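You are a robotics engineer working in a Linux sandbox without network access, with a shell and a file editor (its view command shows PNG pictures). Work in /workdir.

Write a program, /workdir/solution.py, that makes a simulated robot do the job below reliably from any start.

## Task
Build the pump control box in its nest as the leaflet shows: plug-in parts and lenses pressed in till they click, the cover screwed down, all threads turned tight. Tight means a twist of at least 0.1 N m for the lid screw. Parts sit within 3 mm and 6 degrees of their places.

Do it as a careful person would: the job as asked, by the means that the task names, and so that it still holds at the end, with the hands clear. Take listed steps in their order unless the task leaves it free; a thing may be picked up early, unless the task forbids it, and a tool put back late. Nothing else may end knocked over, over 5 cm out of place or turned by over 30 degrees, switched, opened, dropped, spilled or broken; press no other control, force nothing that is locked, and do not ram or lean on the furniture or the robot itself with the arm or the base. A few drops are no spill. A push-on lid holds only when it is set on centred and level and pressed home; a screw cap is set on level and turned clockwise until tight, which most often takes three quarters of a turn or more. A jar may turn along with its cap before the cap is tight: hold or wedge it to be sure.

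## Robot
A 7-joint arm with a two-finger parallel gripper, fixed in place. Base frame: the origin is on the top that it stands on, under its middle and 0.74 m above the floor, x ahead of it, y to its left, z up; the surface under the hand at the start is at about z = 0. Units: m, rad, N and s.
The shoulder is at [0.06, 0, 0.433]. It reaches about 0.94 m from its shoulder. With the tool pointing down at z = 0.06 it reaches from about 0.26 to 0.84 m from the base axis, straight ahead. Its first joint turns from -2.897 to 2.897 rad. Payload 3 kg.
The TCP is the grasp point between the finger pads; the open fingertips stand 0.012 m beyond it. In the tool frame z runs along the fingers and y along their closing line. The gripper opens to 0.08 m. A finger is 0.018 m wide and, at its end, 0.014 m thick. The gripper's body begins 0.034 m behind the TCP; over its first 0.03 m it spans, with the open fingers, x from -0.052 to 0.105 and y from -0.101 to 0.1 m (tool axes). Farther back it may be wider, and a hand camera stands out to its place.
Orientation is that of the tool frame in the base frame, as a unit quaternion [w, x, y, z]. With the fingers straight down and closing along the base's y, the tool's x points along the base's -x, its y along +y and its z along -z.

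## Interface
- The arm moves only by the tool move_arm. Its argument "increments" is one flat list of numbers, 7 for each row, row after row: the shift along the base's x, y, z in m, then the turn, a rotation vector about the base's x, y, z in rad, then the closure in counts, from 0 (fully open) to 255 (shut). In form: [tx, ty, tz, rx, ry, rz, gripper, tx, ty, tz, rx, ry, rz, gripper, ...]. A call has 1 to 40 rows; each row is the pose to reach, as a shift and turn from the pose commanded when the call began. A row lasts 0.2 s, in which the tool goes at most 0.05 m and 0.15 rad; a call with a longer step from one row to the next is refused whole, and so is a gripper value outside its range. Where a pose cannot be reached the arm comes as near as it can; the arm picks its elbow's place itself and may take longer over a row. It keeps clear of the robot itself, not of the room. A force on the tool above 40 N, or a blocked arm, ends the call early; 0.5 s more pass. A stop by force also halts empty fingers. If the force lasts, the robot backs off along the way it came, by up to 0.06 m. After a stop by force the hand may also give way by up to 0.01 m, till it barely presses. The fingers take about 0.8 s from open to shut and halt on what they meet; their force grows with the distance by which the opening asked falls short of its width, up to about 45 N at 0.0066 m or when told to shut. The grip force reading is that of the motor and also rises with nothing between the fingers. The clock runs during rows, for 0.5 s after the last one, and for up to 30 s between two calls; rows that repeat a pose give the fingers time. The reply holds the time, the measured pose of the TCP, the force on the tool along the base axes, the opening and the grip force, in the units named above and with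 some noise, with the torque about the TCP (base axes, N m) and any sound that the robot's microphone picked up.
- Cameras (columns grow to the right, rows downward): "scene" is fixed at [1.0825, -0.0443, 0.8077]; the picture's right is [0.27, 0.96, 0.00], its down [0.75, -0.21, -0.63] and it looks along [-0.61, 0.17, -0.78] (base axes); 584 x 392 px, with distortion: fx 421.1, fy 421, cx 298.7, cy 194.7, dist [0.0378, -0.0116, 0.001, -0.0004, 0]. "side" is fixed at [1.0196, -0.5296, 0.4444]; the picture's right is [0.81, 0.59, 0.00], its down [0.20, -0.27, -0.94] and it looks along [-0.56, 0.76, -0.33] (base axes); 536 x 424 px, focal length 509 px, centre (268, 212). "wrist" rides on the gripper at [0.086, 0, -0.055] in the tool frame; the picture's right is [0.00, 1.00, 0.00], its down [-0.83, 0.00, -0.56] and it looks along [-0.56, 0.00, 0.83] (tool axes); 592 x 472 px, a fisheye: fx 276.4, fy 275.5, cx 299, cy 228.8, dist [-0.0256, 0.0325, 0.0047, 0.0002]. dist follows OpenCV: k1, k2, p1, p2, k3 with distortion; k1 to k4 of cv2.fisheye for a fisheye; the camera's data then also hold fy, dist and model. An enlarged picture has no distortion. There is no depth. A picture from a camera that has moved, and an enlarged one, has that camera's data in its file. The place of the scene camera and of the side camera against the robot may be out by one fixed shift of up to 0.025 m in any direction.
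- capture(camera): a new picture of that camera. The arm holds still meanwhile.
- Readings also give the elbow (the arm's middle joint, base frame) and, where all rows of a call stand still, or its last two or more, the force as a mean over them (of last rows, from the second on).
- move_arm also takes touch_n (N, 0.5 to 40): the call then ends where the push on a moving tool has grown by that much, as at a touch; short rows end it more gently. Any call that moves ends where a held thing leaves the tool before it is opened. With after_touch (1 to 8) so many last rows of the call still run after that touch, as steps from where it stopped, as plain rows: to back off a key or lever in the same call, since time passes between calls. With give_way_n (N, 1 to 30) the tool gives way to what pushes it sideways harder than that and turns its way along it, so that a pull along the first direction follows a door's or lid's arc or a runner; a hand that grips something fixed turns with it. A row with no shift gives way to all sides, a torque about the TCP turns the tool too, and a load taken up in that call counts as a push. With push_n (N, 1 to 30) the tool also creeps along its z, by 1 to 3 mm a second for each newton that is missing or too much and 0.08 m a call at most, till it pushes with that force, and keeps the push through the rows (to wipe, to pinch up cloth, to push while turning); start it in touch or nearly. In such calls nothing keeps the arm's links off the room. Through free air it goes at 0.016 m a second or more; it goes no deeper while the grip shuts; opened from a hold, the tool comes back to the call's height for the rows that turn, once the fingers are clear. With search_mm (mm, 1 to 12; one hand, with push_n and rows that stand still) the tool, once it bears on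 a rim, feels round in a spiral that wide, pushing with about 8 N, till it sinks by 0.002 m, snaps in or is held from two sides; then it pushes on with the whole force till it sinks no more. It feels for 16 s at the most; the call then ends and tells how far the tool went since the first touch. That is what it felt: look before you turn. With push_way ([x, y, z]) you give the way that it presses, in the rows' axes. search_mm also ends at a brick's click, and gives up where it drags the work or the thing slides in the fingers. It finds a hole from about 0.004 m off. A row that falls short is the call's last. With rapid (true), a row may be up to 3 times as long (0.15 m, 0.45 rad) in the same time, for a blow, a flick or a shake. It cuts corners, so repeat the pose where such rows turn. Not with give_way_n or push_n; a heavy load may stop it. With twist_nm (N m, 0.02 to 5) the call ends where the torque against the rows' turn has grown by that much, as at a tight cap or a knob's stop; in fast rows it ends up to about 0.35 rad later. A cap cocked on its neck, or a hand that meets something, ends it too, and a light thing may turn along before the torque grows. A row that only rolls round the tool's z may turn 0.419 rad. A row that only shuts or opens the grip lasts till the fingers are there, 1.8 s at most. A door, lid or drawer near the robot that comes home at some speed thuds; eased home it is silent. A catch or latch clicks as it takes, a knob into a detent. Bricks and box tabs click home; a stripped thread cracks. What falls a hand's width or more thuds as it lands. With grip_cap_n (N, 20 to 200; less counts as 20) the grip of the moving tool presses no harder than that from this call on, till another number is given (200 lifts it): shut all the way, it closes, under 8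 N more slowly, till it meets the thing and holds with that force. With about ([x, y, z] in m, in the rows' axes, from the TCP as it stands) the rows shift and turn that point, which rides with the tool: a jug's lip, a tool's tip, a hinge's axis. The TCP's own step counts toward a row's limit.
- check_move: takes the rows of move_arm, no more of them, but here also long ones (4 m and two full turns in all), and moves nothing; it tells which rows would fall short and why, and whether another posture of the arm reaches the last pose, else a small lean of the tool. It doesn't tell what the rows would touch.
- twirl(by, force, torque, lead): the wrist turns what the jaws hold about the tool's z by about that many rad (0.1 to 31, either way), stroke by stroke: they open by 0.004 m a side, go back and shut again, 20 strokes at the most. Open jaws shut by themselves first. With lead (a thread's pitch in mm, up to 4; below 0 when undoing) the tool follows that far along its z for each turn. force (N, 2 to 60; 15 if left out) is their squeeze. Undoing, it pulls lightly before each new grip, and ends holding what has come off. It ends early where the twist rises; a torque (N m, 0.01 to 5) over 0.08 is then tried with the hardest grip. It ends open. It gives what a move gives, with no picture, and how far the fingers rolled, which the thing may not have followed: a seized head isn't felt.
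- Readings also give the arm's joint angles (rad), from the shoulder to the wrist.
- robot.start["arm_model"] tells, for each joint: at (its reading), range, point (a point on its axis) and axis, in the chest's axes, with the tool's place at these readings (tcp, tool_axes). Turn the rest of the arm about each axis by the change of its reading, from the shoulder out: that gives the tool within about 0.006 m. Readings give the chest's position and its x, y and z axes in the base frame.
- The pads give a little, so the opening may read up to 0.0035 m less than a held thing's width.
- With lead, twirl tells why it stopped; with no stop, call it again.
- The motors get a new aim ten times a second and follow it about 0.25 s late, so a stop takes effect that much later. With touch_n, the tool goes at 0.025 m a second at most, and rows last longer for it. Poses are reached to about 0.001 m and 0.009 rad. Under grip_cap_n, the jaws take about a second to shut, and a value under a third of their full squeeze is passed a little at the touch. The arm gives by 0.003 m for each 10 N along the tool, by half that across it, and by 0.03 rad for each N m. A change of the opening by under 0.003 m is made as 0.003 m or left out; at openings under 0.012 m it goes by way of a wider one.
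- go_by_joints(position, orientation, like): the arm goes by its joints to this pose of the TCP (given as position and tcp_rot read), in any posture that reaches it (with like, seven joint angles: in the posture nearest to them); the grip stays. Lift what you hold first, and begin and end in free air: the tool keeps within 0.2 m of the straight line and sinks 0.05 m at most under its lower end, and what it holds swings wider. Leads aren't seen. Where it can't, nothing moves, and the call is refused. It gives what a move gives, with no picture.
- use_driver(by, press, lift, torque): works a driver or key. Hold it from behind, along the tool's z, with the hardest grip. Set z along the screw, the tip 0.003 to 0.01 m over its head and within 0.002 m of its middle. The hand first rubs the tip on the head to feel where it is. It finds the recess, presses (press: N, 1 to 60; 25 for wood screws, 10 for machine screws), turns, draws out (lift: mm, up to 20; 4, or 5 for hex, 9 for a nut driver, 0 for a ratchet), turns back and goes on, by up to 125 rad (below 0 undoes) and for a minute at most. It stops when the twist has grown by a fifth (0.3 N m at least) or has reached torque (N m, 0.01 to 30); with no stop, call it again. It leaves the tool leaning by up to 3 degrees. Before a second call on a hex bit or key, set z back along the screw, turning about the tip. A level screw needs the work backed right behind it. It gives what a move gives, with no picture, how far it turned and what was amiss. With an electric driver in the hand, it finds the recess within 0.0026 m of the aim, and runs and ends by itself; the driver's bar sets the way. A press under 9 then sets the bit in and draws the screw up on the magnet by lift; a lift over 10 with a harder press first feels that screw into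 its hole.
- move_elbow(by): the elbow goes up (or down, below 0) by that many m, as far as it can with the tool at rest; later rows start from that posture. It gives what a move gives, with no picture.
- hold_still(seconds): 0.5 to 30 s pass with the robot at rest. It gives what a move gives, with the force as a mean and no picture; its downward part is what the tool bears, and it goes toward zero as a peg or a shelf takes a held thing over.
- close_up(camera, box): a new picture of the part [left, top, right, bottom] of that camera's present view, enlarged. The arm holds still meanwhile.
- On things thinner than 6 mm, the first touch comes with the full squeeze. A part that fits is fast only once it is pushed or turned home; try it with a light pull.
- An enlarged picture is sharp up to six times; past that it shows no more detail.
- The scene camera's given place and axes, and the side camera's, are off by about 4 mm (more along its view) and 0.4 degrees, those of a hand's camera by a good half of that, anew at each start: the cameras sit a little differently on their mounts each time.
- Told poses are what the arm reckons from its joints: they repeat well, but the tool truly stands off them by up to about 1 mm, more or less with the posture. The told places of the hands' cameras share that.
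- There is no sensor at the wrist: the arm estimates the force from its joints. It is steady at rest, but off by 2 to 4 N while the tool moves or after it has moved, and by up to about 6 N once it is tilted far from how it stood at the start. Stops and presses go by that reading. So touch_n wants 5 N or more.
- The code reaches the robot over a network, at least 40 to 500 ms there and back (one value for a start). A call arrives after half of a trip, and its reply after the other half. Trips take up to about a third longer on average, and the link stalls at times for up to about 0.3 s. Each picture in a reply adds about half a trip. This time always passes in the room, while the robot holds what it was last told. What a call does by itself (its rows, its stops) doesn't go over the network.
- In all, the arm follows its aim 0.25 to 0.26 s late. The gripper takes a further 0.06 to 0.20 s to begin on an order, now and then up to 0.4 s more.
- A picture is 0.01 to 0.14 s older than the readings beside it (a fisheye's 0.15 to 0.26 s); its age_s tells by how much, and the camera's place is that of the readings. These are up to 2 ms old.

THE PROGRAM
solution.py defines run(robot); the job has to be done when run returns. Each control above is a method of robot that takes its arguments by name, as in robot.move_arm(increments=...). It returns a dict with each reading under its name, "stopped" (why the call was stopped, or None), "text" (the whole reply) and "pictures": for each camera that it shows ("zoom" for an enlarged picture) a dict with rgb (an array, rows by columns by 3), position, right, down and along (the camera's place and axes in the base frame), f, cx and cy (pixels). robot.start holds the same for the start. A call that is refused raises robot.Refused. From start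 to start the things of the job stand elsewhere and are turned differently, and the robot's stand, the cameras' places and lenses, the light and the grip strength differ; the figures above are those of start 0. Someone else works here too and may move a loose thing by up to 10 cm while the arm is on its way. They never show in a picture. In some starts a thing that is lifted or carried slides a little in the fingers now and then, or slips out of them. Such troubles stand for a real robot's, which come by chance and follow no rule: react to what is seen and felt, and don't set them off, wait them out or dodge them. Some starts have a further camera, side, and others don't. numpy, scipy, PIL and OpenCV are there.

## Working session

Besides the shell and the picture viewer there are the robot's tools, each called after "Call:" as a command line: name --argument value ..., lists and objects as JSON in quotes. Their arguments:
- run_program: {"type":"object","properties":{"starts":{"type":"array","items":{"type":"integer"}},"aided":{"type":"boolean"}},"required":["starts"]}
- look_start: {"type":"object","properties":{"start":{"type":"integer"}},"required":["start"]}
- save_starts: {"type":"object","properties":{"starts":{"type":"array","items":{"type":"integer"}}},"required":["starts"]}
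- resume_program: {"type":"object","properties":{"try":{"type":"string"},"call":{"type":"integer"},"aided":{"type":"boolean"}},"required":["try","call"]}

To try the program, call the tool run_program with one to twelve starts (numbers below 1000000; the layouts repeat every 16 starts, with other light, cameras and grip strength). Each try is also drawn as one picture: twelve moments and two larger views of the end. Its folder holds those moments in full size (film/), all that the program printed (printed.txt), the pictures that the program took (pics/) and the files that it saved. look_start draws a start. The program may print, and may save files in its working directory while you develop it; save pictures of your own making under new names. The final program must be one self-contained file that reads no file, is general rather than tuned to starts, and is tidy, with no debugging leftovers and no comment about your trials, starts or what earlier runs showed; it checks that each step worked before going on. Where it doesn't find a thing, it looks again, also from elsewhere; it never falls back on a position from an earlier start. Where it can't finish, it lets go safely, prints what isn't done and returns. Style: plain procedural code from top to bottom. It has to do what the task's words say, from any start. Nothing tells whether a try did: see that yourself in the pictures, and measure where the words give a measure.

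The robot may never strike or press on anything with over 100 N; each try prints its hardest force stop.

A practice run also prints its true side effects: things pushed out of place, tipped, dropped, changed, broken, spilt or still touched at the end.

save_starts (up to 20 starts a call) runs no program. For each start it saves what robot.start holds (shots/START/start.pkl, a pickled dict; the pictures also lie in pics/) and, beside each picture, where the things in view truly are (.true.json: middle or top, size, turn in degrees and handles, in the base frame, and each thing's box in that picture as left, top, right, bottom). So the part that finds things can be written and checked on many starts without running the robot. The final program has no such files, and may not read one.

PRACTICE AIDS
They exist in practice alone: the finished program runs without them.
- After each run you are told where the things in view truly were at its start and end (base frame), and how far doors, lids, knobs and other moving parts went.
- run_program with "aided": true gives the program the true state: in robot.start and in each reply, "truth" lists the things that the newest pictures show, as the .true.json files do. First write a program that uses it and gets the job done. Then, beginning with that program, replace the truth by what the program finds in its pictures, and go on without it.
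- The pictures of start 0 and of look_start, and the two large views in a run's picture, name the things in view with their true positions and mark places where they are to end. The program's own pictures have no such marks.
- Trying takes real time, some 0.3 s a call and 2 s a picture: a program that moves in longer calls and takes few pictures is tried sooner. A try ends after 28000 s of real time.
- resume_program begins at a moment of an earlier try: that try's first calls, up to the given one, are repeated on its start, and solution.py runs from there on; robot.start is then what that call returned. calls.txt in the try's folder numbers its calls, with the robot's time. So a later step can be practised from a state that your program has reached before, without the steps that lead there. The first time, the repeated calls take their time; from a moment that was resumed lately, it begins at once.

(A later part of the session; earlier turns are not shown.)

```bash
cd /workdir; wc -l src/*.py dev/*.py; cat src/a_core.py src/b_shapes.py
```

```text
  100 src/a_core.py
  163 src/b_shapes.py
   60 src/c_arm.py
   45 src/d_cam.py
  193 src/e_fit.py
  149 src/f_world.py
  155 dev/ba.py
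  119 dev/base.py
   34 dev/collect.py
   20 dev/e1.py
   15 dev/e10.py
   14 dev/e11.py
   13 dev/e12.py
   12 dev/e13.py
   36 dev/e2.py
   30 dev/e3.py
   25 dev/e4.py
   21 dev/e5.py
   27 dev/e6.py
   23 dev/e7.py
   31 dev/e8.py
   20 dev/e9.py
   25 dev/hue.py
   40 dev/m1.py
    9 dev/m2.py
   22 dev/m3.py
   23 dev/mos.py
   70 dev/off.py
   15 dev/t1.py
   20 dev/t2.py
    7 dev/t3.py
   20 dev/t4.py
    9 dev/t5.py
   19 dev/t6.py
    8 dev/tr.py
 1592 total
"""Builds the pump control box in its nest, in the order of the leaflet.

Lengths are in mm, angles in rad, and a pose is a 4 x 4 matrix in the robot's base frame.
A thing's own frame lies in the middle of its underside, x along its long side.
"""
import itertools
import re
from types import SimpleNamespace

import cv2
import numpy as np
from numpy.linalg import inv, norm
from scipy.optimize import least_squares
from scipy.spatial.transform import Rotation

cell = SimpleNamespace()    # all that is known about the robot and the bench


# ---------------------------------------------------------------- poses

X, Y, Z = np.eye(3)
DOWN = np.diag([-1.0, 1.0, -1.0])


def rot(vector):
    return cv2.Rodrigues(np.asarray(vector, float))[0]


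def rotvec(R):
    return Rotation.from_matrix(R).as_rotvec()


def frame(place, R=np.eye(3)):
    T = np.eye(4)
    T[:3, :3], T[:3, 3] = R, place
    return T


def at(x, y, z=0.0, yaw=0.0):
    return frame((x, y, z), rot(yaw * Z))


def shifted(T, shift):
    return frame(T[:3, 3] + shift, T[:3, :3])


def apply(T, points):
    return np.asarray(points, float) @ T[:3, :3].T + T[:3, 3]


def unit(v):
    return v / (norm(v, axis=-1, keepdims=True) + 1e-12)


def wrap(angle):
    return (angle + np.pi) % (2 * np.pi) - np.pi


def heading(v):
    return np.arctan2(v[1], v[0])


def toward(angle):
    return np.array([np.cos(angle), np.sin(angle), 0.0])


def angle_between(a, b):
    return np.arctan2(norm(np.cross(a, b)), a @ b)


def swing(a, b):
    """The shortest turn from direction a to direction b, as a rotation vector."""
    return unit(np.cross(a, b)) * angle_between(a, b)


def hand(place, yaw, pitch=0.0):
    """A tool pose whose camera looks toward yaw; a positive pitch raises the camera."""
    return frame(place, rot(yaw * Z) @ rot(pitch * Y) @ DOWN)


def bearing(place):
    return heading(place - cell.shoulder)


def wrist_roll(T):
    """The tool's turn against the arm's plane, in the range of the last joint, and its lean."""
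    lean = swing(-Z, T[:3, 2])
    yaw = heading(-(rot(-lean) @ T[:3, 0]))
    return wrap(yaw - bearing(T[:3, 3]) - 0.78) + 0.78, lean


def glide(A, B, step, turn_step=0.13):
    """Evenly spaced tool poses from A (left out) to B."""
    (roll_a, lean_a), (roll_b, lean_b) = wrist_roll(A), wrist_roll(B)
    a, b = A[:3, 3], B[:3, 3]
    turn = roll_b - roll_a + wrap(bearing(b) - bearing(a))
    n = int(np.ceil(max(norm(b - a) / step, np.hypot(turn, norm(lean_b - lean_a)) / turn_step, 1)))
    return [frame(a + t * (b - a), rot(lean_a + t * (lean_b - lean_a))
                  @ rot((bearing(a) + roll_a + t * turn) * Z) @ DOWN)
            for t in np.arange(1, n + 1) / n]


# ---------------------------------------------------------------- shapes

def block(x, y, low, high, length, width, corner=0.0, edge=0.0):
    """An upright block: its middle, its half sizes, the radius of its corners and of its edges."""
    return [x, y, (low + high) / 2, length / 2, width / 2, (high - low) / 2, max(corner, edge), edge]


def drum(x, y, low, high, diameter, edge=0.0):
    return block(x, y, low, high, diameter, diameter, diameter / 2, edge)


def girdle(half_x, half_y, corner, spacing):
    """Points round a rounded rectangle, and the outward direction at each."""
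    a, b = half_x - corner, half_y - corner
    ends = np.cumsum([0, 2 * b, np.pi / 2 * corner, 2 * a, np.pi / 2 * corner])
    count = max(4, int(ends[-1] / spacing))
    along = (np.arange(count) + 0.5) / count * ends[-1]
    turn = np.interp(along, ends, np.array([0, 0, 1, 1, 2]) * np.pi / 2)
    out = np.c_[np.cos(turn), np.sin(turn), 0 * turn]
    points = corner * out + np.c_[np.interp(along, ends, [a, a, a, -a, -a]),
                                  np.interp(along, ends, [-b, b, b, b, b]), 0 * turn]
    return np.r_[points, -points], np.r_[out, -out]


def edges_of(solid, owner, spacing):
    """Rows of: point on the core, normals of the two faces that meet there, direction, radius, owner."""
    middle, (hx, hy, hz), corner, edge = np.array(solid[:3]), solid[3:6], solid[6], solid[7]
    points, outs = girdle(hx - edge, hy - edge, corner - edge, min(spacing, (hx + hy) / 3))
    if hz == 0:
        return [[*(middle + p), *Z, *-Z, *np.cross(Z, out), 0, -1] for p, out in zip(points, outs)]
    rows = [[*(middle + p + up * (hz - edge) * Z), *(up * Z), *out, *np.cross(Z, out), edge, owner]
            for up in (-1, 1) for p, out in zip(points, outs)]
    heights = np.arange(edge - hz + min(spacing / 2, hz - edge), hz - edge, spacing)
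    return rows + [[*(middle + [i * (hx - corner), j * (hy - corner), z]), *(i * X), *(j * Y), *Z, corner, owner]
                   for i in (-1, 1) for j in (-1, 1) for z in heights]


def skin_of(solids, spacing):
    """Points on the sides and the underside of solids."""
    points = []
    for solid in solids:
        ring = girdle(solid[3], solid[4], solid[6], spacing)[0]
        heights = np.linspace(-solid[5], solid[5], 2 + int(2 * solid[5] / spacing))
        points += [ring + solid[:3] + z * Z for z in heights] + [ring / 2 + solid[:3] - solid[5] * Z]
    return np.vstack(points)


def shape(solids, colour, marks=(), extras=(), signs=(), repeat=2 * np.pi, rolls=(), **handling):
    """Solids and flat marks are matched in pictures, extras only take up room, signs are coloured spots.

    repeat is the turn after which it looks the same; rolls are the turns that lay it down.
    handling: the solid to take it by, how far the fingers may overlap that, the depth of its
    seat, and whether it clicks there.
    """
    solids = np.array(solids, float)
    low, high = (solids[:, :3] - solids[:, 3:6]).min(0), (solids[:, :3] + solids[:, 3:6]).max(0)
    radius, middle = norm(high - low) / 2, (low + high) / 2
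    edges = [row for owner, solid in enumerate([*solids, *marks]) for row in edges_of(solid, owner, radius / 16)]
    skin = skin_of(solids, radius / 10)
    rests = [frame(-(R @ middle) * [1, 1, 0] - (skin @ R[2]).min() * Z, R)
             for R in map(rot, np.radians([(0, 0, 0), *rolls]))]
    return SimpleNamespace(solids=np.array([*solids, *extras], float), matched=len(solids), edges=np.array(edges),
                           skin=skin, size=high - low, middle=middle, radius=radius, colour=colour,
                           signs=signs or [(colour, middle + 0.7 * (skin[::7] - middle))], repeat=repeat, rests=rests,
                           patch=0.15 * radius ** 2, **{"handle": 0, "clicks": False, **handling})


def plug(length, width, height, colour):
    return shape([block(0, 0, 8, height, length, width, edge=1.0), block(0, 0, 0, 8, length - 3, width - 3)], colour,
                 repeat=np.pi, rolls=[(90, 0, 0), (0, 90, 0), (180, 0, 0)], overlaps=(14, 10, 7, 5), entry=9, clicks=True)


def lens(colour):
    return shape([drum(0, 0, 6, 20, 16.8, edge=4), drum(0, 0, 0, 6, 12)], colour,
                 repeat=0, rolls=[(90, 0, 0), (180, 0, 0)], overlaps=(12, 9), entry=6, clicks=True)


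def streak(x0, x1, y, z):
    return np.linspace((x0, y, z), (x1, y, z), 9)


SHAPES = {
    "mains plug": plug(26, 12, 25, "orange"),
    "motor plug": plug(33, 12, 25, "green"),
    "sensor plug": plug(19, 12, 25, "grey"),
    "fuse": plug(28, 10, 24, "red"),
    "module": plug(35, 8, 32, "yellow"),
    "relay": plug(29, 17, 36, "blue"),
    "capacitor": shape([drum(0, 0, 8, 43, 28, edge=1.0), drum(0, 0, 0, 8, 23)], "grey",
                       repeat=0, rolls=[(90, 0, 0), (180, 0, 0)], overlaps=(14, 10, 7), entry=9, clicks=True),
    "grommet": shape([block(0, 0, 0, 18, 20.5, 10.9), *(block(0, y, 0, 18, 26, 3.55) for y in (-3.73, 3.73))], "black",
                     repeat=np.pi, rolls=[(90, 0, 0), (0, 90, 0)], overlaps=(12, 8, 5), entry=18),
    "green lens": lens("green"),
    "red lens": lens("red"),
    "screw": shape([drum(0, 0, 20, 24, 10.8, edge=0.8), drum(0, 0, 0, 20, 6)], "grey",
                   repeat=0, rolls=[(83, 0, 0), (180, 0, 0)], overlaps=(3.6,), entry=16),
}

SOCKETS = [("relay", 46, 34), ("capacitor", -46, 32), ("module", 0, 36), ("fuse", -46, -4), ("fuse", 46, -4),
           ("sensor plug", 46, -40), ("motor plug", 0, -40), ("mains plug", -46, -40)]

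SHAPES["board"] = shape(
    [block(0, 0, 0, 2, 150, 114, corner=3), block(0, -4, 2, 28, 28, 20),
     *(block(x, y, 2, 11, *(SHAPES[kind].size[:2] + 2.6), corner=15.3 * (kind == "capacitor")) for kind, x, y in SOCKETS)],
    "green", marks=[drum(x, y, 2, 2, 6) for x in (-68, 68) for y in (-50, 50)],
    signs=[("green", np.r_[streak(-60, 60, 53, 2), streak(-60, 60, -53, 2), streak(-70, 70, 14, 2)]),
           ("yellow", np.r_[streak(-16, 16, 31.7, 10), streak(-16, 16, 40.3, 10)])],
    handle=1, overlaps=(14, 10), entry=8)

SHAPES["cover"] = shape(
    [block(0, 0, 0, 42, 200, 152, corner=5, edge=2), block(0, 0, 42, 58, 82, 37, edge=2)], "teal",
    marks=[*(drum(x, 0, 42, 42, 6.4) for x in (-86, 86)), *(drum(x, -48, 42, 42, 12) for x in (-26, 26)),
           block(0, 50, 42, 42, 36.6, 14)],
    signs=[("teal", np.r_[streak(-80, 80, 30, 42), streak(-80, 80, -30, 42)]),
           ("yellow", np.r_[streak(-16, 16, 45, 42), streak(-16, 16, 55, 42)])],
    handle=1, overlaps=(13, 10), entry=14)

SHAPES["base"] = shape(
    [block(0, 0, 10, 14, 200, 152, corner=5), block(0, 74.5, 14, 32, 192, 3),
     *(block(x, 0, 14, 32, 3, 144) for x in (-98.5, 98.5)),
     *(block(x, -74.5, 14, 32, length, 3) for x, length in ((-76.25, 39.5), (-23, 25), (23, 25), (76.25, 39.5))),
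     *(drum(x, 0, 14, 70.7, 12) for x in (-86, 86))], "teal",
    marks=[*(drum(x, 0, 70.7, 70.7, 5.2) for x in (-86, 86)),
           *(drum(x, y, 20, 20, 9.8) for x in (-68, 68) for y in (-42, 58))],
    extras=[block(0, 0, 0, 10, 236, 188), *(block(x, y, 14, 40, 12, 12) for x in (-91, 91) for y in (-67, 67))])

SHAPES["strip"] = shape([block(67.5, 0, 0, 8, 167, 32, corner=4), block(112.5, 0, 8, 14, 73, 22, corner=3)], "green",
                        signs=[("green", streak(-3, 3, 0, 18)), ("red", streak(42, 48, 0, 18))])
SHAPES["driver"] = shape([block(0, 0, 0, 65, 70, 106)], "black", repeat=np.pi,
                         extras=[drum(0, 0, 65, 125, 36), block(0, 0, 110, 250, 56, 56, corner=12)])
SHAPES["leaflet"] = shape([block(0, 0, -1, 0, 422, 303)], "teal", extras=[block(0, 0, -20, -1.2, 422, 303)],
                          signs=[("teal", np.vstack([streak(-190, 190, y, 0) for y in (-110, -20, 70)]))])
SHAPES["base"].rests = SHAPES["strip"].rests = [np.eye(4)]
SHAPES["leaflet"].rests = [frame(135 * Z, rot(np.radians(60) * X))]
SHAPES["strip"].patch = 100

STAND = np.array([block(-62, 40, 65, 100, 418, 350), block(20, 0, 100, 245, 230, 190, corner=90),
                  drum(60, 0, 100, 520, 120), drum(-200, 150, 0, 900, 120)])


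def hand_solids(opening):
    """What of the hand hides things from its camera, in the tool frame."""
    return np.array([block(0, 0, -110, -31, 30, 204),
                     *(block(0, side * (opening / 2 + 7), -7, 12.5, 19, 14) for side in (-1, 1)),
                     *(block(0, side * (opening / 2 + 16), -35, -7, 24, 30) for side in (-1, 1))])


def depth_in(solids, points):
    """The distance of points from the nearest solid, below zero inside it."""
    q = np.abs(points[:, None] - solids[:, :3]) - solids[:, 3:6]
    flat = q[..., :2] + solids[:, 6:7]
    side = norm(np.maximum(flat, 0), axis=-1) + np.minimum(flat.max(-1), 0) - solids[:, 6]
    return (np.hypot(np.maximum(side, 0), np.maximum(q[..., 2], 0)) + np.minimum(np.maximum(side, q[..., 2]), 0)).min(1)


def blocked(solids, points, eye):
    """For each point and each solid, whether the solid lies between the point and the eye."""
    half = solids[:, 3:6] + 0.03 - 0.12 * solids[:, 6:7] * [1, 1, 0]
    ray = (eye - points + 1e-9)[:, None]
    middle, spread = (solids[:, :3] - points[:, None]) / ray, half / np.abs(ray)
    return np.maximum((middle - spread).max(-1), 0) < np.minimum((middle + spread).min(-1), 1)
```

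```bash
cd /workdir; cat src/c_arm.py src/d_cam.py src/e_fit.py
```

```text
# ---------------------------------------------------------------- the arm

def note(reply):
    """Keeps the readings of a reply."""
    if "position" in reply:
        w, x, y, z = reply["tcp_rot"]
        cell.tool = frame(1000 * np.array(reply["position"]), Rotation.from_quat([x, y, z, w]).as_matrix())
        cell.gap = 1000 * reply["finger_gap"]
        cell.force = np.array(reply["contact_force"])
        cell.elbow = 1000 * np.array(reply["elbow"])
    cell.heard += str(reply.get("heard", ""))
    return reply


def rows_for(poses):
    closure = float(np.clip(255 * (1 - cell.opening / 80), 0, 255))
    return [float(v) for T in poses for v in
            (*(T[:3, 3] - cell.aim[:3, 3]) / 1000, *rotvec(T[:3, :3] @ cell.aim[:3, :3].T), closure)]


def send(poses, **options):
    """Runs the tool through the poses, 0.2 s each; gives the reason of a stop, or None."""
    for first in range(0, len(poses), 22):
        part = poses[first:first + 22]
        moved = norm(part[-1][:3, 3] - cell.aim[:3, 3])
        reply = note(cell.robot.move_arm(increments=rows_for(part), **options))
        cell.aim = part[-1]
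        miss = cell.tool[:3, 3] - cell.aim[:3, 3]
        twist = rotvec(cell.tool[:3, :3] @ cell.aim[:3, :3].T)
        if reply["stopped"]:
            cell.aim = cell.tool if norm(twist) > 0.015 else shifted(cell.aim, miss)
            return reply["stopped"]
        if moved > 1.5:
            share = 1.0 if norm(miss) > 2 or norm(twist) > 0.03 else 0.4
            turn = rot(share * twist) if moved > 20 else np.eye(3)
            cell.aim = frame(cell.aim[:3, 3] + share * miss, turn @ cell.aim[:3, :3])
    return None


def move(*goals, step=30.0, **options):
    """Moves in straight lines through the goals, step mm in each row."""
    poses, last = [], cell.aim
    for goal in goals:
        poses += glide(last, goal, step)
        last = goal
    return send(poses, **options)


def set_fingers(opening, **options):
    cell.opening = opening
    send([cell.aim], **options)


def raise_elbow():
    """Brings the elbow back over the arm when it has drifted to one side."""
    side = toward(bearing(cell.tool[:3, 3] - 207 * cell.tool[:3, 2]) + np.pi / 2)
    if abs((cell.elbow - cell.shoulder) @ side) > 60:
        note(cell.robot.move_elbow(by=0.2))


# ---------------------------------------------------------------- the hand camera

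MOUNT = frame((86, 0, -55), np.array([[0, 1, 0], [-0.8269, 0, -0.5624], [-0.5624, 0, 0.8269]]).T)


def nudge(x):
    """A small displacement: three shifts in mm, three turns in degrees."""
    return frame(x[:3], rot(np.radians(x[3:6])))


def view_of(picture):
    u, _, vt = np.linalg.svd(np.array([picture[axis] for axis in ("right", "down", "along")]).T)
    told = frame(1000 * np.array(picture["position"]), u @ vt)
    return SimpleNamespace(rgb=picture["rgb"], told=told, pose=told @ cell.eye, tool=told @ inv(MOUNT),
                           f=np.array([picture["f"], picture.get("fy", picture["f"])]),
                           centre=np.array([picture["cx"], picture["cy"]]),
                           fisheye=picture["dist"] if picture.get("model") == "fisheye" else None,
                           size=np.array(picture["rgb"].shape[1::-1]), gap=cell.gap, tints={},
                           soft=cv2.GaussianBlur(np.sqrt(picture["rgb"].astype(np.float32)), (0, 0), 0.8))


def project(view, points, pose=None):
    pose = view.pose if pose is None else pose
    p = (np.asarray(points, float) - pose[:3, 3]) @ pose[:3, :3]
    if view.fisheye is None:
        return p[..., :2] / np.maximum(p[..., 2:], 1.0) * view.f + view.centre
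    r = norm(p[..., :2], axis=-1, keepdims=True) + 1e-9
    t = np.arctan2(r, p[..., 2:])
    k = view.fisheye
    return p[..., :2] / r * t * (1 + k[0] * t ** 2 + k[1] * t ** 4 + k[2] * t ** 6 + k[3] * t ** 8) * view.f + view.centre


def capture():
    return view_of(note(cell.robot.capture(camera="wrist"))["pictures"]["wrist"])


def enlarge(place, radius):
    """An enlarged picture of what lies within radius of a place."""
    eye = cell.tool @ MOUNT @ cell.eye
    half = np.clip(cell.lens.f[0] * np.arctan(radius / norm(place - eye[:3, 3])), 36, 200)
    middle = np.clip(project(cell.lens, place, eye), half, cell.lens.size - half)
    box = [int(v) for v in (*(middle - half), *(middle + half))]
    return view_of(note(cell.robot.close_up(camera="wrist", box=box))["pictures"]["zoom"])


# ---------------------------------------------------------------- matching shapes to pictures

HUES = {"red": (3, 9), "orange": (23, 9), "yellow": (44, 11), "green": (125, 22), "teal": (171, 12), "blue": (218, 22)}


def ramp(values, none, full):
    return np.clip((values - none) / (full - none), 0, 1)


def tint(view, colour):
    """How surely each pixel has a colour, from 0 to 1."""
    if colour not in view.tints:
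        balanced = (cv2.GaussianBlur(view.rgb.astype(float), (0, 0), 0.7) / cell.grey).astype(np.float32)
        hue, saturation, value = cv2.split(cv2.cvtColor(balanced, cv2.COLOR_RGB2HSV))
        if colour in HUES:
            middle, spread = HUES[colour]
            off = np.abs((hue - middle + 180) % 360 - 180)
            sure = ramp(saturation, 0.2, 0.45) * ramp(off, spread + 5, spread) * ramp(value, 8, 16)
        elif colour == "black":
            usual = cv2.medianBlur(cv2.resize(view.rgb[..., 1], (64, 64), interpolation=cv2.INTER_AREA), 31)
            sure = ramp(value / (cv2.resize(usual, view.size) + 1.0), 0.7, 0.45) * ramp(saturation * value, 30, 20)
        else:
            sure = ramp(saturation, 0.4, 0.25)
        view.tints[colour] = sure.astype(np.float32)
    return view.tints[colour]


def in_sight(view, points, others):
    """Which points lie in the picture with nothing in front of them."""
    eye, spots = view.pose[:3, 3], project(view, points)
    seen = ((spots > 4) & (spots < view.size - 5)).all(1) & (unit(points - eye) @ view.pose[:3, 2] > 0.5)
    for solids, T in others:
        seen &= ~blocked(solids, apply(inv(T), points), apply(inv(T), eye)).any(1)
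    return seen


def outline(view, form, pose, others=()):
    """The edges of a shape that a view can show, as points in the shape's frame and in the picture."""
    eye = apply(inv(pose), view.pose[:3, 3])
    core, first, second, along = (form.edges[:, k:k + 3] for k in (0, 3, 6, 9))
    radius, owner = form.edges[:, 12], form.edges[:, 13]
    ray = unit(eye - core)
    a, b = (first * ray).sum(1), (second * ray).sum(1)
    crease = (a > 0) & (b > 0)
    out = unit(np.where(crease[:, None], first + second, abs(b)[:, None] * first + abs(a)[:, None] * second))
    points = core + radius[:, None] * out + 0.1 * ray * (owner < 0)[:, None]
    keep = np.flatnonzero((a * b < 0) | (crease & (radius < 2.5) & (np.minimum(a, b) > 0.1)))
    rest = owner[:, None] != np.arange(len(form.solids))
    keep = keep[~(blocked(form.solids, points[keep], eye) & rest[keep]).any(1)]
    beside = points[keep] + 0.5 * out[keep]
    backed = (blocked(form.solids, beside - 300 * ray[keep], eye) & rest[keep])[:, :form.matched].any(1)
    outer = ~backed & (owner[keep] >= 0) & ~crease[keep]
    spots, ahead, aside = project(view, apply(pose, [points[keep], points[keep] + along[keep], beside]))
    across = unit(ahead - spots)[:, ::-1] * [1, -1]
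    scale = view.f[0] / norm(points[keep] - eye, axis=1)
    weight = np.where(crease[keep], 0.3, 1.0) * np.clip(norm(ahead - spots, axis=1) / scale, 0.1, 1)
    seen = in_sight(view, apply(pose, points[keep]), others)
    across *= np.where((across * (aside - spots)).sum(1, keepdims=True) < 0, -1, 1)
    return SimpleNamespace(points=points[keep][seen], spots=spots[seen], across=across[seen], scale=scale[seen],
                           outer=outer[seen], weight=weight[seen] / max(weight.sum(), 1))


def trace(view, form, pose, reach, others=()):
    """Looks across each edge of a shape, reach mm to either side, for the edge in the picture."""
    edge = outline(view, form, pose, others)
    if len(edge.points) < 5:
        return None
    span = max(2.0, reach * np.median(edge.scale))
    steps = np.arange(-np.ceil(span) - 2.5, np.ceil(span) + 2.6, 0.5)
    line = edge.spots[:, None] + steps[:, None] * edge.across[:, None]
    grids = [(line + aside * edge.across[:, None, ::-1] * [1, -1]).astype(np.float32) for aside in range(-2, 3)]
    light, colour = (np.mean([cv2.remap(layer, grid, None, cv2.INTER_LINEAR, borderMode=cv2.BORDER_REPLICATE)
                              for grid in grids], 0) for layer in (view.soft, tint(view, form.colour)))
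    slope, steps = norm(light[:, 5:-3] - light[:, 3:-5], axis=2), steps[5:-5]
    left, middle, right = slope[:, :-2], slope[:, 1:-1], slope[:, 2:]
    peaks = middle * ((middle >= left) & (middle > right))
    leaves = ramp(colour[:, :-10] - colour[:, 10:], 0.1, 0.6) * edge.outer[:, None]
    best = np.arange(len(line)), (np.sqrt(peaks) * (0.15 + leaves) * np.exp(-(steps / span) ** 2)).argmax(1)
    offset = steps[best[1]] + 0.25 * (left - right)[best] / np.minimum((left - 2 * middle + right)[best], -1e-3)
    strength = ramp(peaks[best], 0.1, 0.3)
    close = np.exp(-(offset / np.maximum(1.0, (0.35 + form.radius / 200) * edge.scale)) ** 2)
    return SimpleNamespace(view=view, points=edge.points, spots=edge.spots + offset[:, None] * edge.across,
                           across=edge.across / edge.scale[:, None],
                           weight=edge.weight * strength * (1 + min(reach, 3) * leaves[best]),
                           shown=edge.weight.sum(), support=edge.weight @ (strength * close) / edge.weight.sum())


def signs_agree(view, form, pose, others):
    """How well the picture has a shape's colours where they belong, from 0 to 1."""
    agree = 1.0
    for colour, points in form.signs:
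        points = apply(pose, points)
        u, v = np.round(project(view, points[in_sight(view, points, others)])).astype(int).T
        if len(u) > 2:
            agree *= ramp(tint(view, colour)[v, u].mean(), -0.1, 0.25)
    return agree


def fit(views, form, pose, slack, reaches, others=(), axes=np.eye(3), eye_slack=np.zeros(6)):
    """Moves a shape till its edges lie on those in the pictures.

    slack tells how far each of the six ways of a nudge is expected to go, along the given axes;
    eye_slack does the same for the camera on its mount.
    """
    pivot = frame(apply(pose, form.middle), axes)
    slack, x = np.r_[slack, eye_slack], np.zeros(12)
    free = np.flatnonzero(slack)

    def moved(x):
        return pivot @ nudge(x[:6] * slack[:6]) @ inv(pivot) @ pose, cell.eye @ nudge(x[6:] * slack[6:])

    def misses(x):
        T, eye = moved(x)
        return np.concatenate([((project(t.view, apply(T, t.points), t.view.told @ eye) - t.spots) * t.across).sum(1)
                               for t in traces])

    for reach in reaches:
        for view in views:
            view.pose = view.told @ moved(x)[1]
        traces = [t for t in (trace(view, form, moved(x)[0], reach, others) for view in views) if t]
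        if not traces:
            return SimpleNamespace(pose=pose, eye=cell.eye, support=0.0, shown=0.0)
        miss = misses(x)
        slopes = np.array([misses(x + 0.01 * np.eye(12)[k]) - miss for k in free]).T / 0.01
        trust, step = 1500 * np.concatenate([t.weight for t in traces]), np.zeros(len(free))
        for _ in range(6):
            weight = trust / (1 + ((miss + slopes @ step) / (0.35 * reach)) ** 2)
            step = -np.linalg.solve(slopes.T * weight @ slopes + np.eye(len(free)), slopes.T @ (weight * miss) + x[free])
        x[free] += step
    pose, eye = moved(x)
    return SimpleNamespace(pose=pose, eye=eye, shown=np.mean([t.shown for t in traces]),
                           support=np.mean([t.support * signs_agree(t.view, form, pose, others) for t in traces]))


def ground(view, spots, height):
    """Where the rays through pixels meet a level plane."""
    flat = (np.asarray(spots, float) - view.centre) / view.f
    if view.fisheye is None:
        rays = np.concatenate([flat, np.ones_like(flat[..., :1])], -1)
    else:
        angles = np.linspace(0, 1.5, 300)
        bent = angles * (1 + sum(k * angles ** (2 * i + 2) for i, k in enumerate(view.fisheye)))
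        angle = np.interp(norm(flat, axis=-1, keepdims=True), bent, angles)
        rays = np.concatenate([unit(flat) * np.sin(angle), np.cos(angle)], -1)
    rays = rays @ view.pose[:3, :3].T
    return view.pose[:3, 3] + rays * (height - view.pose[2, 3]) / np.minimum(rays[..., 2:], -0.05)


def edge_maps(view, corner, zoom, size):
    """For eight directions, how well an edge runs near each pixel of a rescaled cut-out."""
    soft = cv2.GaussianBlur(view.soft, (0, 0), 0.6 / zoom)
    cut = cv2.warpAffine(soft, np.c_[zoom * np.eye(2), -zoom * corner], (size, size), borderMode=cv2.BORDER_REPLICATE)
    dx, dy = cv2.Sobel(cut, cv2.CV_32F, 1, 0) / 8, cv2.Sobel(cut, cv2.CV_32F, 0, 1) / 8
    full = np.sqrt((dx ** 2 + dy ** 2).sum(2)) + 1e-6
    maps = []
    for angle in np.arange(8) * np.pi / 8:
        part = norm(dx * np.cos(angle) + dy * np.sin(angle), axis=2)
        sharp = part - 0.8 * cv2.blur(part, (9, 9))
        edge = np.clip(sharp / 0.3, 0, 1) * (part / full) ** 6
        maps.append(cv2.GaussianBlur(cv2.dilate(edge.astype(np.float32), np.ones((3, 3))), (0, 0), 1.0))
    return np.array(maps)


def match(view, form, place, radius, rests, others):
    """The best pose of a shape that rests, in one of the given ways, within radius of a place."""
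    grain = form.radius / 36
    middle = place + apply(rests[0], form.middle)[2] * Z
    zoom = norm(middle - view.pose[:3, 3]) / view.f[0] / grain
    wide = int(radius / grain / 2 + 1) * 2
    size = 2 * (wide + 100)
    corner = project(view, middle) - size / 2 / zoom
    maps = edge_maps(view, corner, zoom, size).ravel()
    shifts = np.mgrid[-wide:wide + 1:2, -wide:wide + 1:2].reshape(2, -1).T
    found = []
    for rest in rests:
        scores, poses = [], []
        for yaw in np.arange(0, (form.repeat if abs(rest[2, 2]) > 0.9 else 2 * np.pi) + 0.01, np.radians(5)):
            pose = at(*place, yaw) @ rest
            edge = outline(view, form, pose)
            cells = np.clip(np.round((edge.spots - corner) * zoom).astype(int), wide, size - wide - 1)
            way = np.round(heading(edge.across.T) * 8 / np.pi).astype(int) % 8
            score = maps[(way * size ** 2 + cells @ [1, size]) + (shifts @ [1, size])[:, None]] @ edge.weight
            here = apply(pose, form.middle)
            there = ground(view, project(view, here) + shifts[score.argmax()] / zoom, here[2])
            scores.append(score.max())
            poses.append(shifted(pose, there - here))
        scores = np.array(scores)
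        peaks = scores * (scores >= np.maximum(np.roll(scores, 1), np.roll(scores, -1)))
        found += [fit([view], form, poses[k], (9, 9, grain / 2, 0, 0, 9), grain * np.array([6, 4, 3, 2, 1, 1]), others)
                  for k in np.argsort(-peaks)[:4]]
    return max(found, key=lambda result: result.support * min(result.shown, 0.7))
```

```bash
cd /workdir; cat src/f_world.py dev/off.py dev/t6.py
```

```text
# ---------------------------------------------------------------- what lies where

KINDS = ["cover", "base", "leaflet", "board", "driver", "strip", "relay", "module", "motor plug", "mains plug",
         "fuse", "fuse", "grommet", "grommet", "grommet", "capacitor", "sensor plug",
         "green lens", "red lens", "screw", "screw"]
LATTICE = np.array(list(itertools.product(np.linspace(-1, 1, 5), repeat=3)))


def new_thing(number, kind):
    """sure: it was last seen at its pose; loose: it stands free; fallen: it may lie anyhow; done: it is built in."""
    return SimpleNamespace(number=number, kind=kind, form=SHAPES[kind], pose=None, seen_from=np.inf, sure=False,
                           loose=kind not in ("base", "strip", "driver", "leaflet"), fallen=False, done=False)


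def things(kind):
    return [thing for thing in cell.things if thing.kind == kind]


def is_small(thing):
    return thing.form.radius < 50


def middle_of(thing):
    return apply(thing.pose, thing.form.middle)


def obstacles(*skipped):
    """The solids and poses of all that stands about."""
    return [(STAND, np.eye(4))] + [(thing.form.solids, thing.pose) for thing in cell.things
                                   if thing.pose is not None and thing not in (cell.held, *skipped)]


def screens(view, thing):
    """All that may hide a thing in a view."""
    held = [(cell.held.form.solids, view.tool @ cell.grip)] if cell.held not in (None, thing) else []
    doubted = [other for other in cell.things if not other.sure]
    return obstacles(thing, *doubted) + held + [(hand_solids(view.gap), view.tool)]


def is_sharp(view, form, place):
    """Whether a shape at that place is within a view, and large enough there to be told."""
    ray = place - view.pose[:3, 3]
    return in_sight(view, place[None], ())[0] and form.radius * view.f[0] / norm(ray) > 26


def on_bench(place):
    x, y, _ = apply(inv(cell.base.pose), place) if cell.base.sure else (0, 0, 0)
    return -700 < x < 560 and -290 < y < 380 and norm(place[:2]) < 1050


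def note_pose(thing, pose, view):
    """Takes a measured pose over, unless a nearer look has told the same."""
    distance = norm(apply(pose, thing.form.middle) - view.pose[:3, 3])
    if not thing.sure or distance < 1.3 * thing.seen_from or norm(pose[:3, 3] - thing.pose[:3, 3]) > 5:
        thing.pose, thing.seen_from = pose, distance
    thing.sure = True


def recheck(view, thing):
    """Measures a thing anew. Gives whether it is still there, or None if the view can't tell."""
    if not is_sharp(view, thing.form, middle_of(thing)):
        return None
    others = screens(view, thing)
    result = fit([view], thing.form, thing.pose, (4, 4, 0.5, 0, 0, 4), (4, 3, 2, 1, 0.6, 0.6), others)
    if result.shown < (0.55 if is_small(thing) else 0.3):
        return None
    if result.support < 0.6 and is_small(thing):
        place = middle_of(thing) * [1, 1, 0]
        result = match(view, thing.form, place, 10, [shifted(thing.pose, -place)], others)
    if result.support < 0.5:
        return False
    note_pose(thing, result.pose, view)
    return True


def unexplained(view, thing):
    """The pixels that have a thing's colour and belong to nothing that is known."""
    mask = (tint(view, thing.form.colour) > 0.5).astype(np.uint8)
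    if thing.form.colour == "grey":
        mask &= cv2.morphologyEx(view.soft[..., 1], cv2.MORPH_GRADIENT, np.ones((3, 3))) > 0.6
    known = [(STAND, np.eye(4)), (hand_solids(view.gap), view.tool)]
    for other in cell.things:
        if other.sure:
            floor = thing.fallen and not is_small(other) and other.form.colour != thing.form.colour
            known.append((other.form.solids[int(floor):], view.tool @ cell.grip if other is cell.held else other.pose))
    for solids, T in known:
        for solid in solids:
            corners = apply(T, solid[:3] + (solid[3:6] + 2) * LATTICE)
            corners = corners[unit(corners - view.pose[:3, 3]) @ view.pose[:3, 2] > 0.15]
            if len(corners) > 2:
                cv2.fillConvexPoly(mask, cv2.convexHull(project(view, corners).astype(np.int32)), 0)
    return mask


def floor_under(view, spot, rise):
    """The place on the highest floor over which a pixel shows something, rise mm above it."""
    places = [ground(view, spot, rise) - rise * Z]
    for host in cell.things:
        if host.sure and host.kind in ("base", "board", "cover", "strip") and host is not cell.held:
            floor = host.form.solids[0]
            place = ground(view, spot, host.pose[2, 3] + floor[2] + floor[5] + rise) - rise * Z
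            if (np.abs(apply(inv(host.pose), place) - floor[:3]) < floor[3:6])[:2].all():
                places.append(place)
    return max(places, key=lambda place: place[2])


def seek(view, thing):
    """Looks for a thing among the patches of a view that nothing else explains."""
    form, others = thing.form, screens(view, thing)
    rests = form.rests if thing.fallen else form.rests[:1]
    rise = np.mean([apply(rest, form.middle)[2] for rest in rests])
    scale = view.f[0] / (1.2 * (view.pose[2, 3] - rise))
    if form.radius * scale < 20:
        return
    bridge = np.ones((int(0.15 * form.radius * scale) * 2 + 1,) * 2)
    mask = cv2.morphologyEx(unexplained(view, thing), cv2.MORPH_CLOSE, bridge)
    _, _, sizes, spots = cv2.connectedComponentsWithStats(mask)
    found = []
    for area, spot in zip(sizes[1:, cv2.CC_STAT_AREA], spots[1:]):
        place = floor_under(view, spot, rise) if thing.fallen else ground(view, spot, rise) - rise * Z
        area = area * (norm(place + rise * Z - view.pose[:3, 3]) / view.f[0]) ** 2
        if form.patch < area < 12 * form.radius ** 2 and on_bench(place) and is_sharp(view, form, place + rise * Z):
            result = match(view, form, place, 6 + form.radius * (0.8 if thing.fallen else 0.3), rests, others)
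            if result.support < 0.7 and not is_small(thing):
                result = match(view, form, result.pose[:3, 3] * [1, 1, 0], 0.1 * form.radius, rests, others)
            if result.shown > 0.5 and result.support > (0.68 if thing.sure else 0.58):
                found.append(result)
    if found:
        thing.sure = False
        note_pose(thing, max(found, key=lambda result: result.support).pose, view)
        if thing.kind == "strip":
            for part, x in zip(things("green lens") + things("red lens") + things("screw"), (0, 45, 90, 135)):
                part.pose, part.sure, part.loose = thing.pose @ at(x, 0, 4), True, False


def scan(view):
    """Checks the loose things that a view shows, and looks in it for those that are missing or have moved."""
    open_cases = []
    for thing in cell.things:
        if thing is not cell.held and (thing.loose or not thing.sure):
            there = recheck(view, thing) if thing.sure else False
            thing.sure = there is not False
            if there is False or (there is None and is_small(thing)):
                open_cases.append(thing)
    for thing in sorted(open_cases, key=lambda thing: thing.sure):
        if thing.fallen or thing.kind not in ("green lens", "red lens", "screw"):
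            seek(view, thing)
import sys,glob,pickle,time,os
G=globals()
for f in sorted(glob.glob('/workdir/src/[a-z]_*.py')): exec(compile(open(f).read(),f,'exec'),G)
np.set_printoptions(precision=2,suppress=True,linewidth=170)
cell.eye=np.eye(4); cell.shoulder=np.array([60.,0,433])
def V(s,n):
    v=pickle.load(open(f'/workdir/data/{s}/{n}.pkl' if not n.startswith('/') else n,'rb')); v.pose=v.told@cell.eye; v.soft=cv2.GaussianBlur(np.sqrt(v.rgb.astype(np.float32)),(0,0),0.8); v.tints={}; v.name=n; return v
def TRUTH(s): return pickle.load(open(f'/workdir/data/{s}/truth.pkl','rb'))
NAMES={'cable grommet':'grommet','control board':'board','control box cover':'cover','fuse carrier':'fuse','motor relay':'relay','program module':'module','plug-in capacitor':'capacitor','green lamp lens':'green lens','red lamp lens':'red lens','lid screw':'screw'}
def tpose(t):
    c=np.array(t['centre'])*1000; k=NAMES.get(t['name'],t['name']); return k,at(c[0],c[1],4 if k in('screw','green lens','red lens') else 0,np.radians(t['yaw']))
def draw(v,form,pose,im=None,s=1,col=(255,0,255),others=()):
    if im is None: im=cv2.resize(v.rgb,None,fx=s,fy=s,interpolation=cv2.INTER_CUBIC)[:,:,::-1].copy()
    e=outline(v,form,pose,others)
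    for u,o in zip((e.spots+.5)*s-.5,e.outer):
        cv2.circle(im,tuple((u*16).astype(int)),16,col if o else (0,255,255),-1,cv2.LINE_AA,4)
    return im
def sheet(ims,cols,out='/workdir/pics/m.png',size=None):
    if size: ims=[cv2.resize(i,None,fx=size/i.shape[1],fy=size/i.shape[1],interpolation=cv2.INTER_AREA) for i in ims]
    H=max(i.shape[0] for i in ims);W=max(i.shape[1] for i in ims)
    ims=[cv2.copyMakeBorder(i,0,H-i.shape[0],0,W-i.shape[1],0) for i in ims]
    while len(ims)%cols: ims.append(np.zeros_like(ims[0]))
    cv2.imwrite(out,np.vstack([np.hstack(ims[i:i+cols]) for i in range(0,len(ims),cols)]))
def label(im,t):
    cv2.putText(im,t,(4,22),0,0.8,(0,0,0),4); cv2.putText(im,t,(4,22),0,0.8,(0,255,255),2); return im
def xyy(T): return np.array([*T[:3,3],np.degrees(heading(T[:3,0]))])

def balance(s):
    flat=V(s,'sw2').rgb.reshape(-1,3).astype(float); plain=flat[(flat.min(1)>0.65*flat.max(1))&(flat.max(1)>50)&(flat.max(1)<245)]
    cell.grey=np.median(plain/plain[:,1:2],0)
def ortho(v,F,x0,x1,y0,y1,res,step=10):
    a,b=np.meshgrid(np.arange(x0,x1,res),np.arange(y1,y0,-res)); uv=project(v,apply(F,np.stack([a,b,0*a],-1))).astype(np.float32)
    im=cv2.remap(v.rgb,uv,None,cv2.INTER_CUBIC)[:,:,::-1].copy()
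    for x in range(-2000,2000,step):
        if x0<x<x1:
            cv2.putText(im,str(x),(int((x-x0)/res)-12,12),0,0.35,(0,255,255),1) if x%(2*step)==0 else 0
            for y in range(-2000,2000,step):
                if y0<y<y1:
                    cv2.circle(im,(int(round((x-x0)/res)),int(round((y1-y)/res))),1,(255,0,255),-1)
                    if x-step<=x0 and y%(2*step)==0: cv2.putText(im,str(y),(0,int((y1-y)/res)+4),0,0.35,(0,255,255),1)
    return im
def tune(build,p,steps,cases,rounds=3,slack=(3,3,0,0,0,3),reaches=(1.5,.8,.8)):
    # cases: list of (start,[views],pose,eye)
    p=dict(p)
    def val(p,upd=False):
        f=build(**p); o=[]
        for c in cases:
            cell.eye,cell.grey=c['eye'],c['grey']; r=fit(c['views'],f,c['pose'],slack,reaches,c.get('others',())); o.append(r.support)
            if upd: c['pose']=r.pose
        return np.mean(o)
    val(p,True); best=val(p,True); print('start',round(best,4))
    for k in range(rounds):
        for n,h in steps.items():
            h=h/2**k
            for it in range(5):
                a,b=val({**p,n:p[n]-h}),val({**p,n:p[n]+h})
                if max(a,b)<=best: break
                p[n]+=h if b>a else -h; val(p,True); best=val(p)
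        print(round(best,4),{n:round(v,2) for n,v in p.items()})
    return p
def case(s,names,pose):
    EY=pickle.load(open('/workdir/dev/eyes.pkl','rb')); cell.eye=EY[s][0]; balance(s)
    return dict(views=[V(s,n) for n in names],pose=pose,eye=cell.eye,grey=cell.grey,s=s)
def fresh():
    cell.things=[new_thing(*it) for it in enumerate(KINDS)]; cell.base=things('base')[0]; cell.held=None
def drawall(v):
    im=None
    for t in cell.things:
        if t.sure and t is not cell.held: im=draw(v,t.form,t.pose,im,others=screens(v,t))
    return im if im is not None else v.rgb[:,:,::-1].copy()
exec(open('/workdir/dev/off.py').read())
EY=pickle.load(open('/workdir/dev/eyes.pkl','rb')); ims=[]
_m=match
def match(v,f,*a):
    r=_m(v,f,*a); LOG.append('%s:%s %.2f/%.2f'%(v.name,[k for k in SHAPES if SHAPES[k] is f][0][:3],r.support,r.shown)); return r
for s in range(16):
    B,T=TRUTH(s); cell.eye=np.eye(4); balance(s); fresh(); t0=time.time(); LOG=[]
    for k in range(4): v=V(s,f'sw{k}'); scan(v)
    o=''
    for t in cell.things[:6]:
        if not t.sure: o+=f' {t.kind} NONE'; continue
        P=B
        for q in T:
            if tpose(q)[0]==t.kind: P=tpose(q)[1]
        o+=f' {t.kind[:3]} {xyy(inv(P)@t.pose)[[0,1,3]].round().astype(int)}'
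    print(s,o,'%.1f'%(time.time()-t0))
    if s in(0,9,14): print(LOG)
    ims.append(drawall(V(s,'sw2')))
sheet(ims,4,size=460)
```

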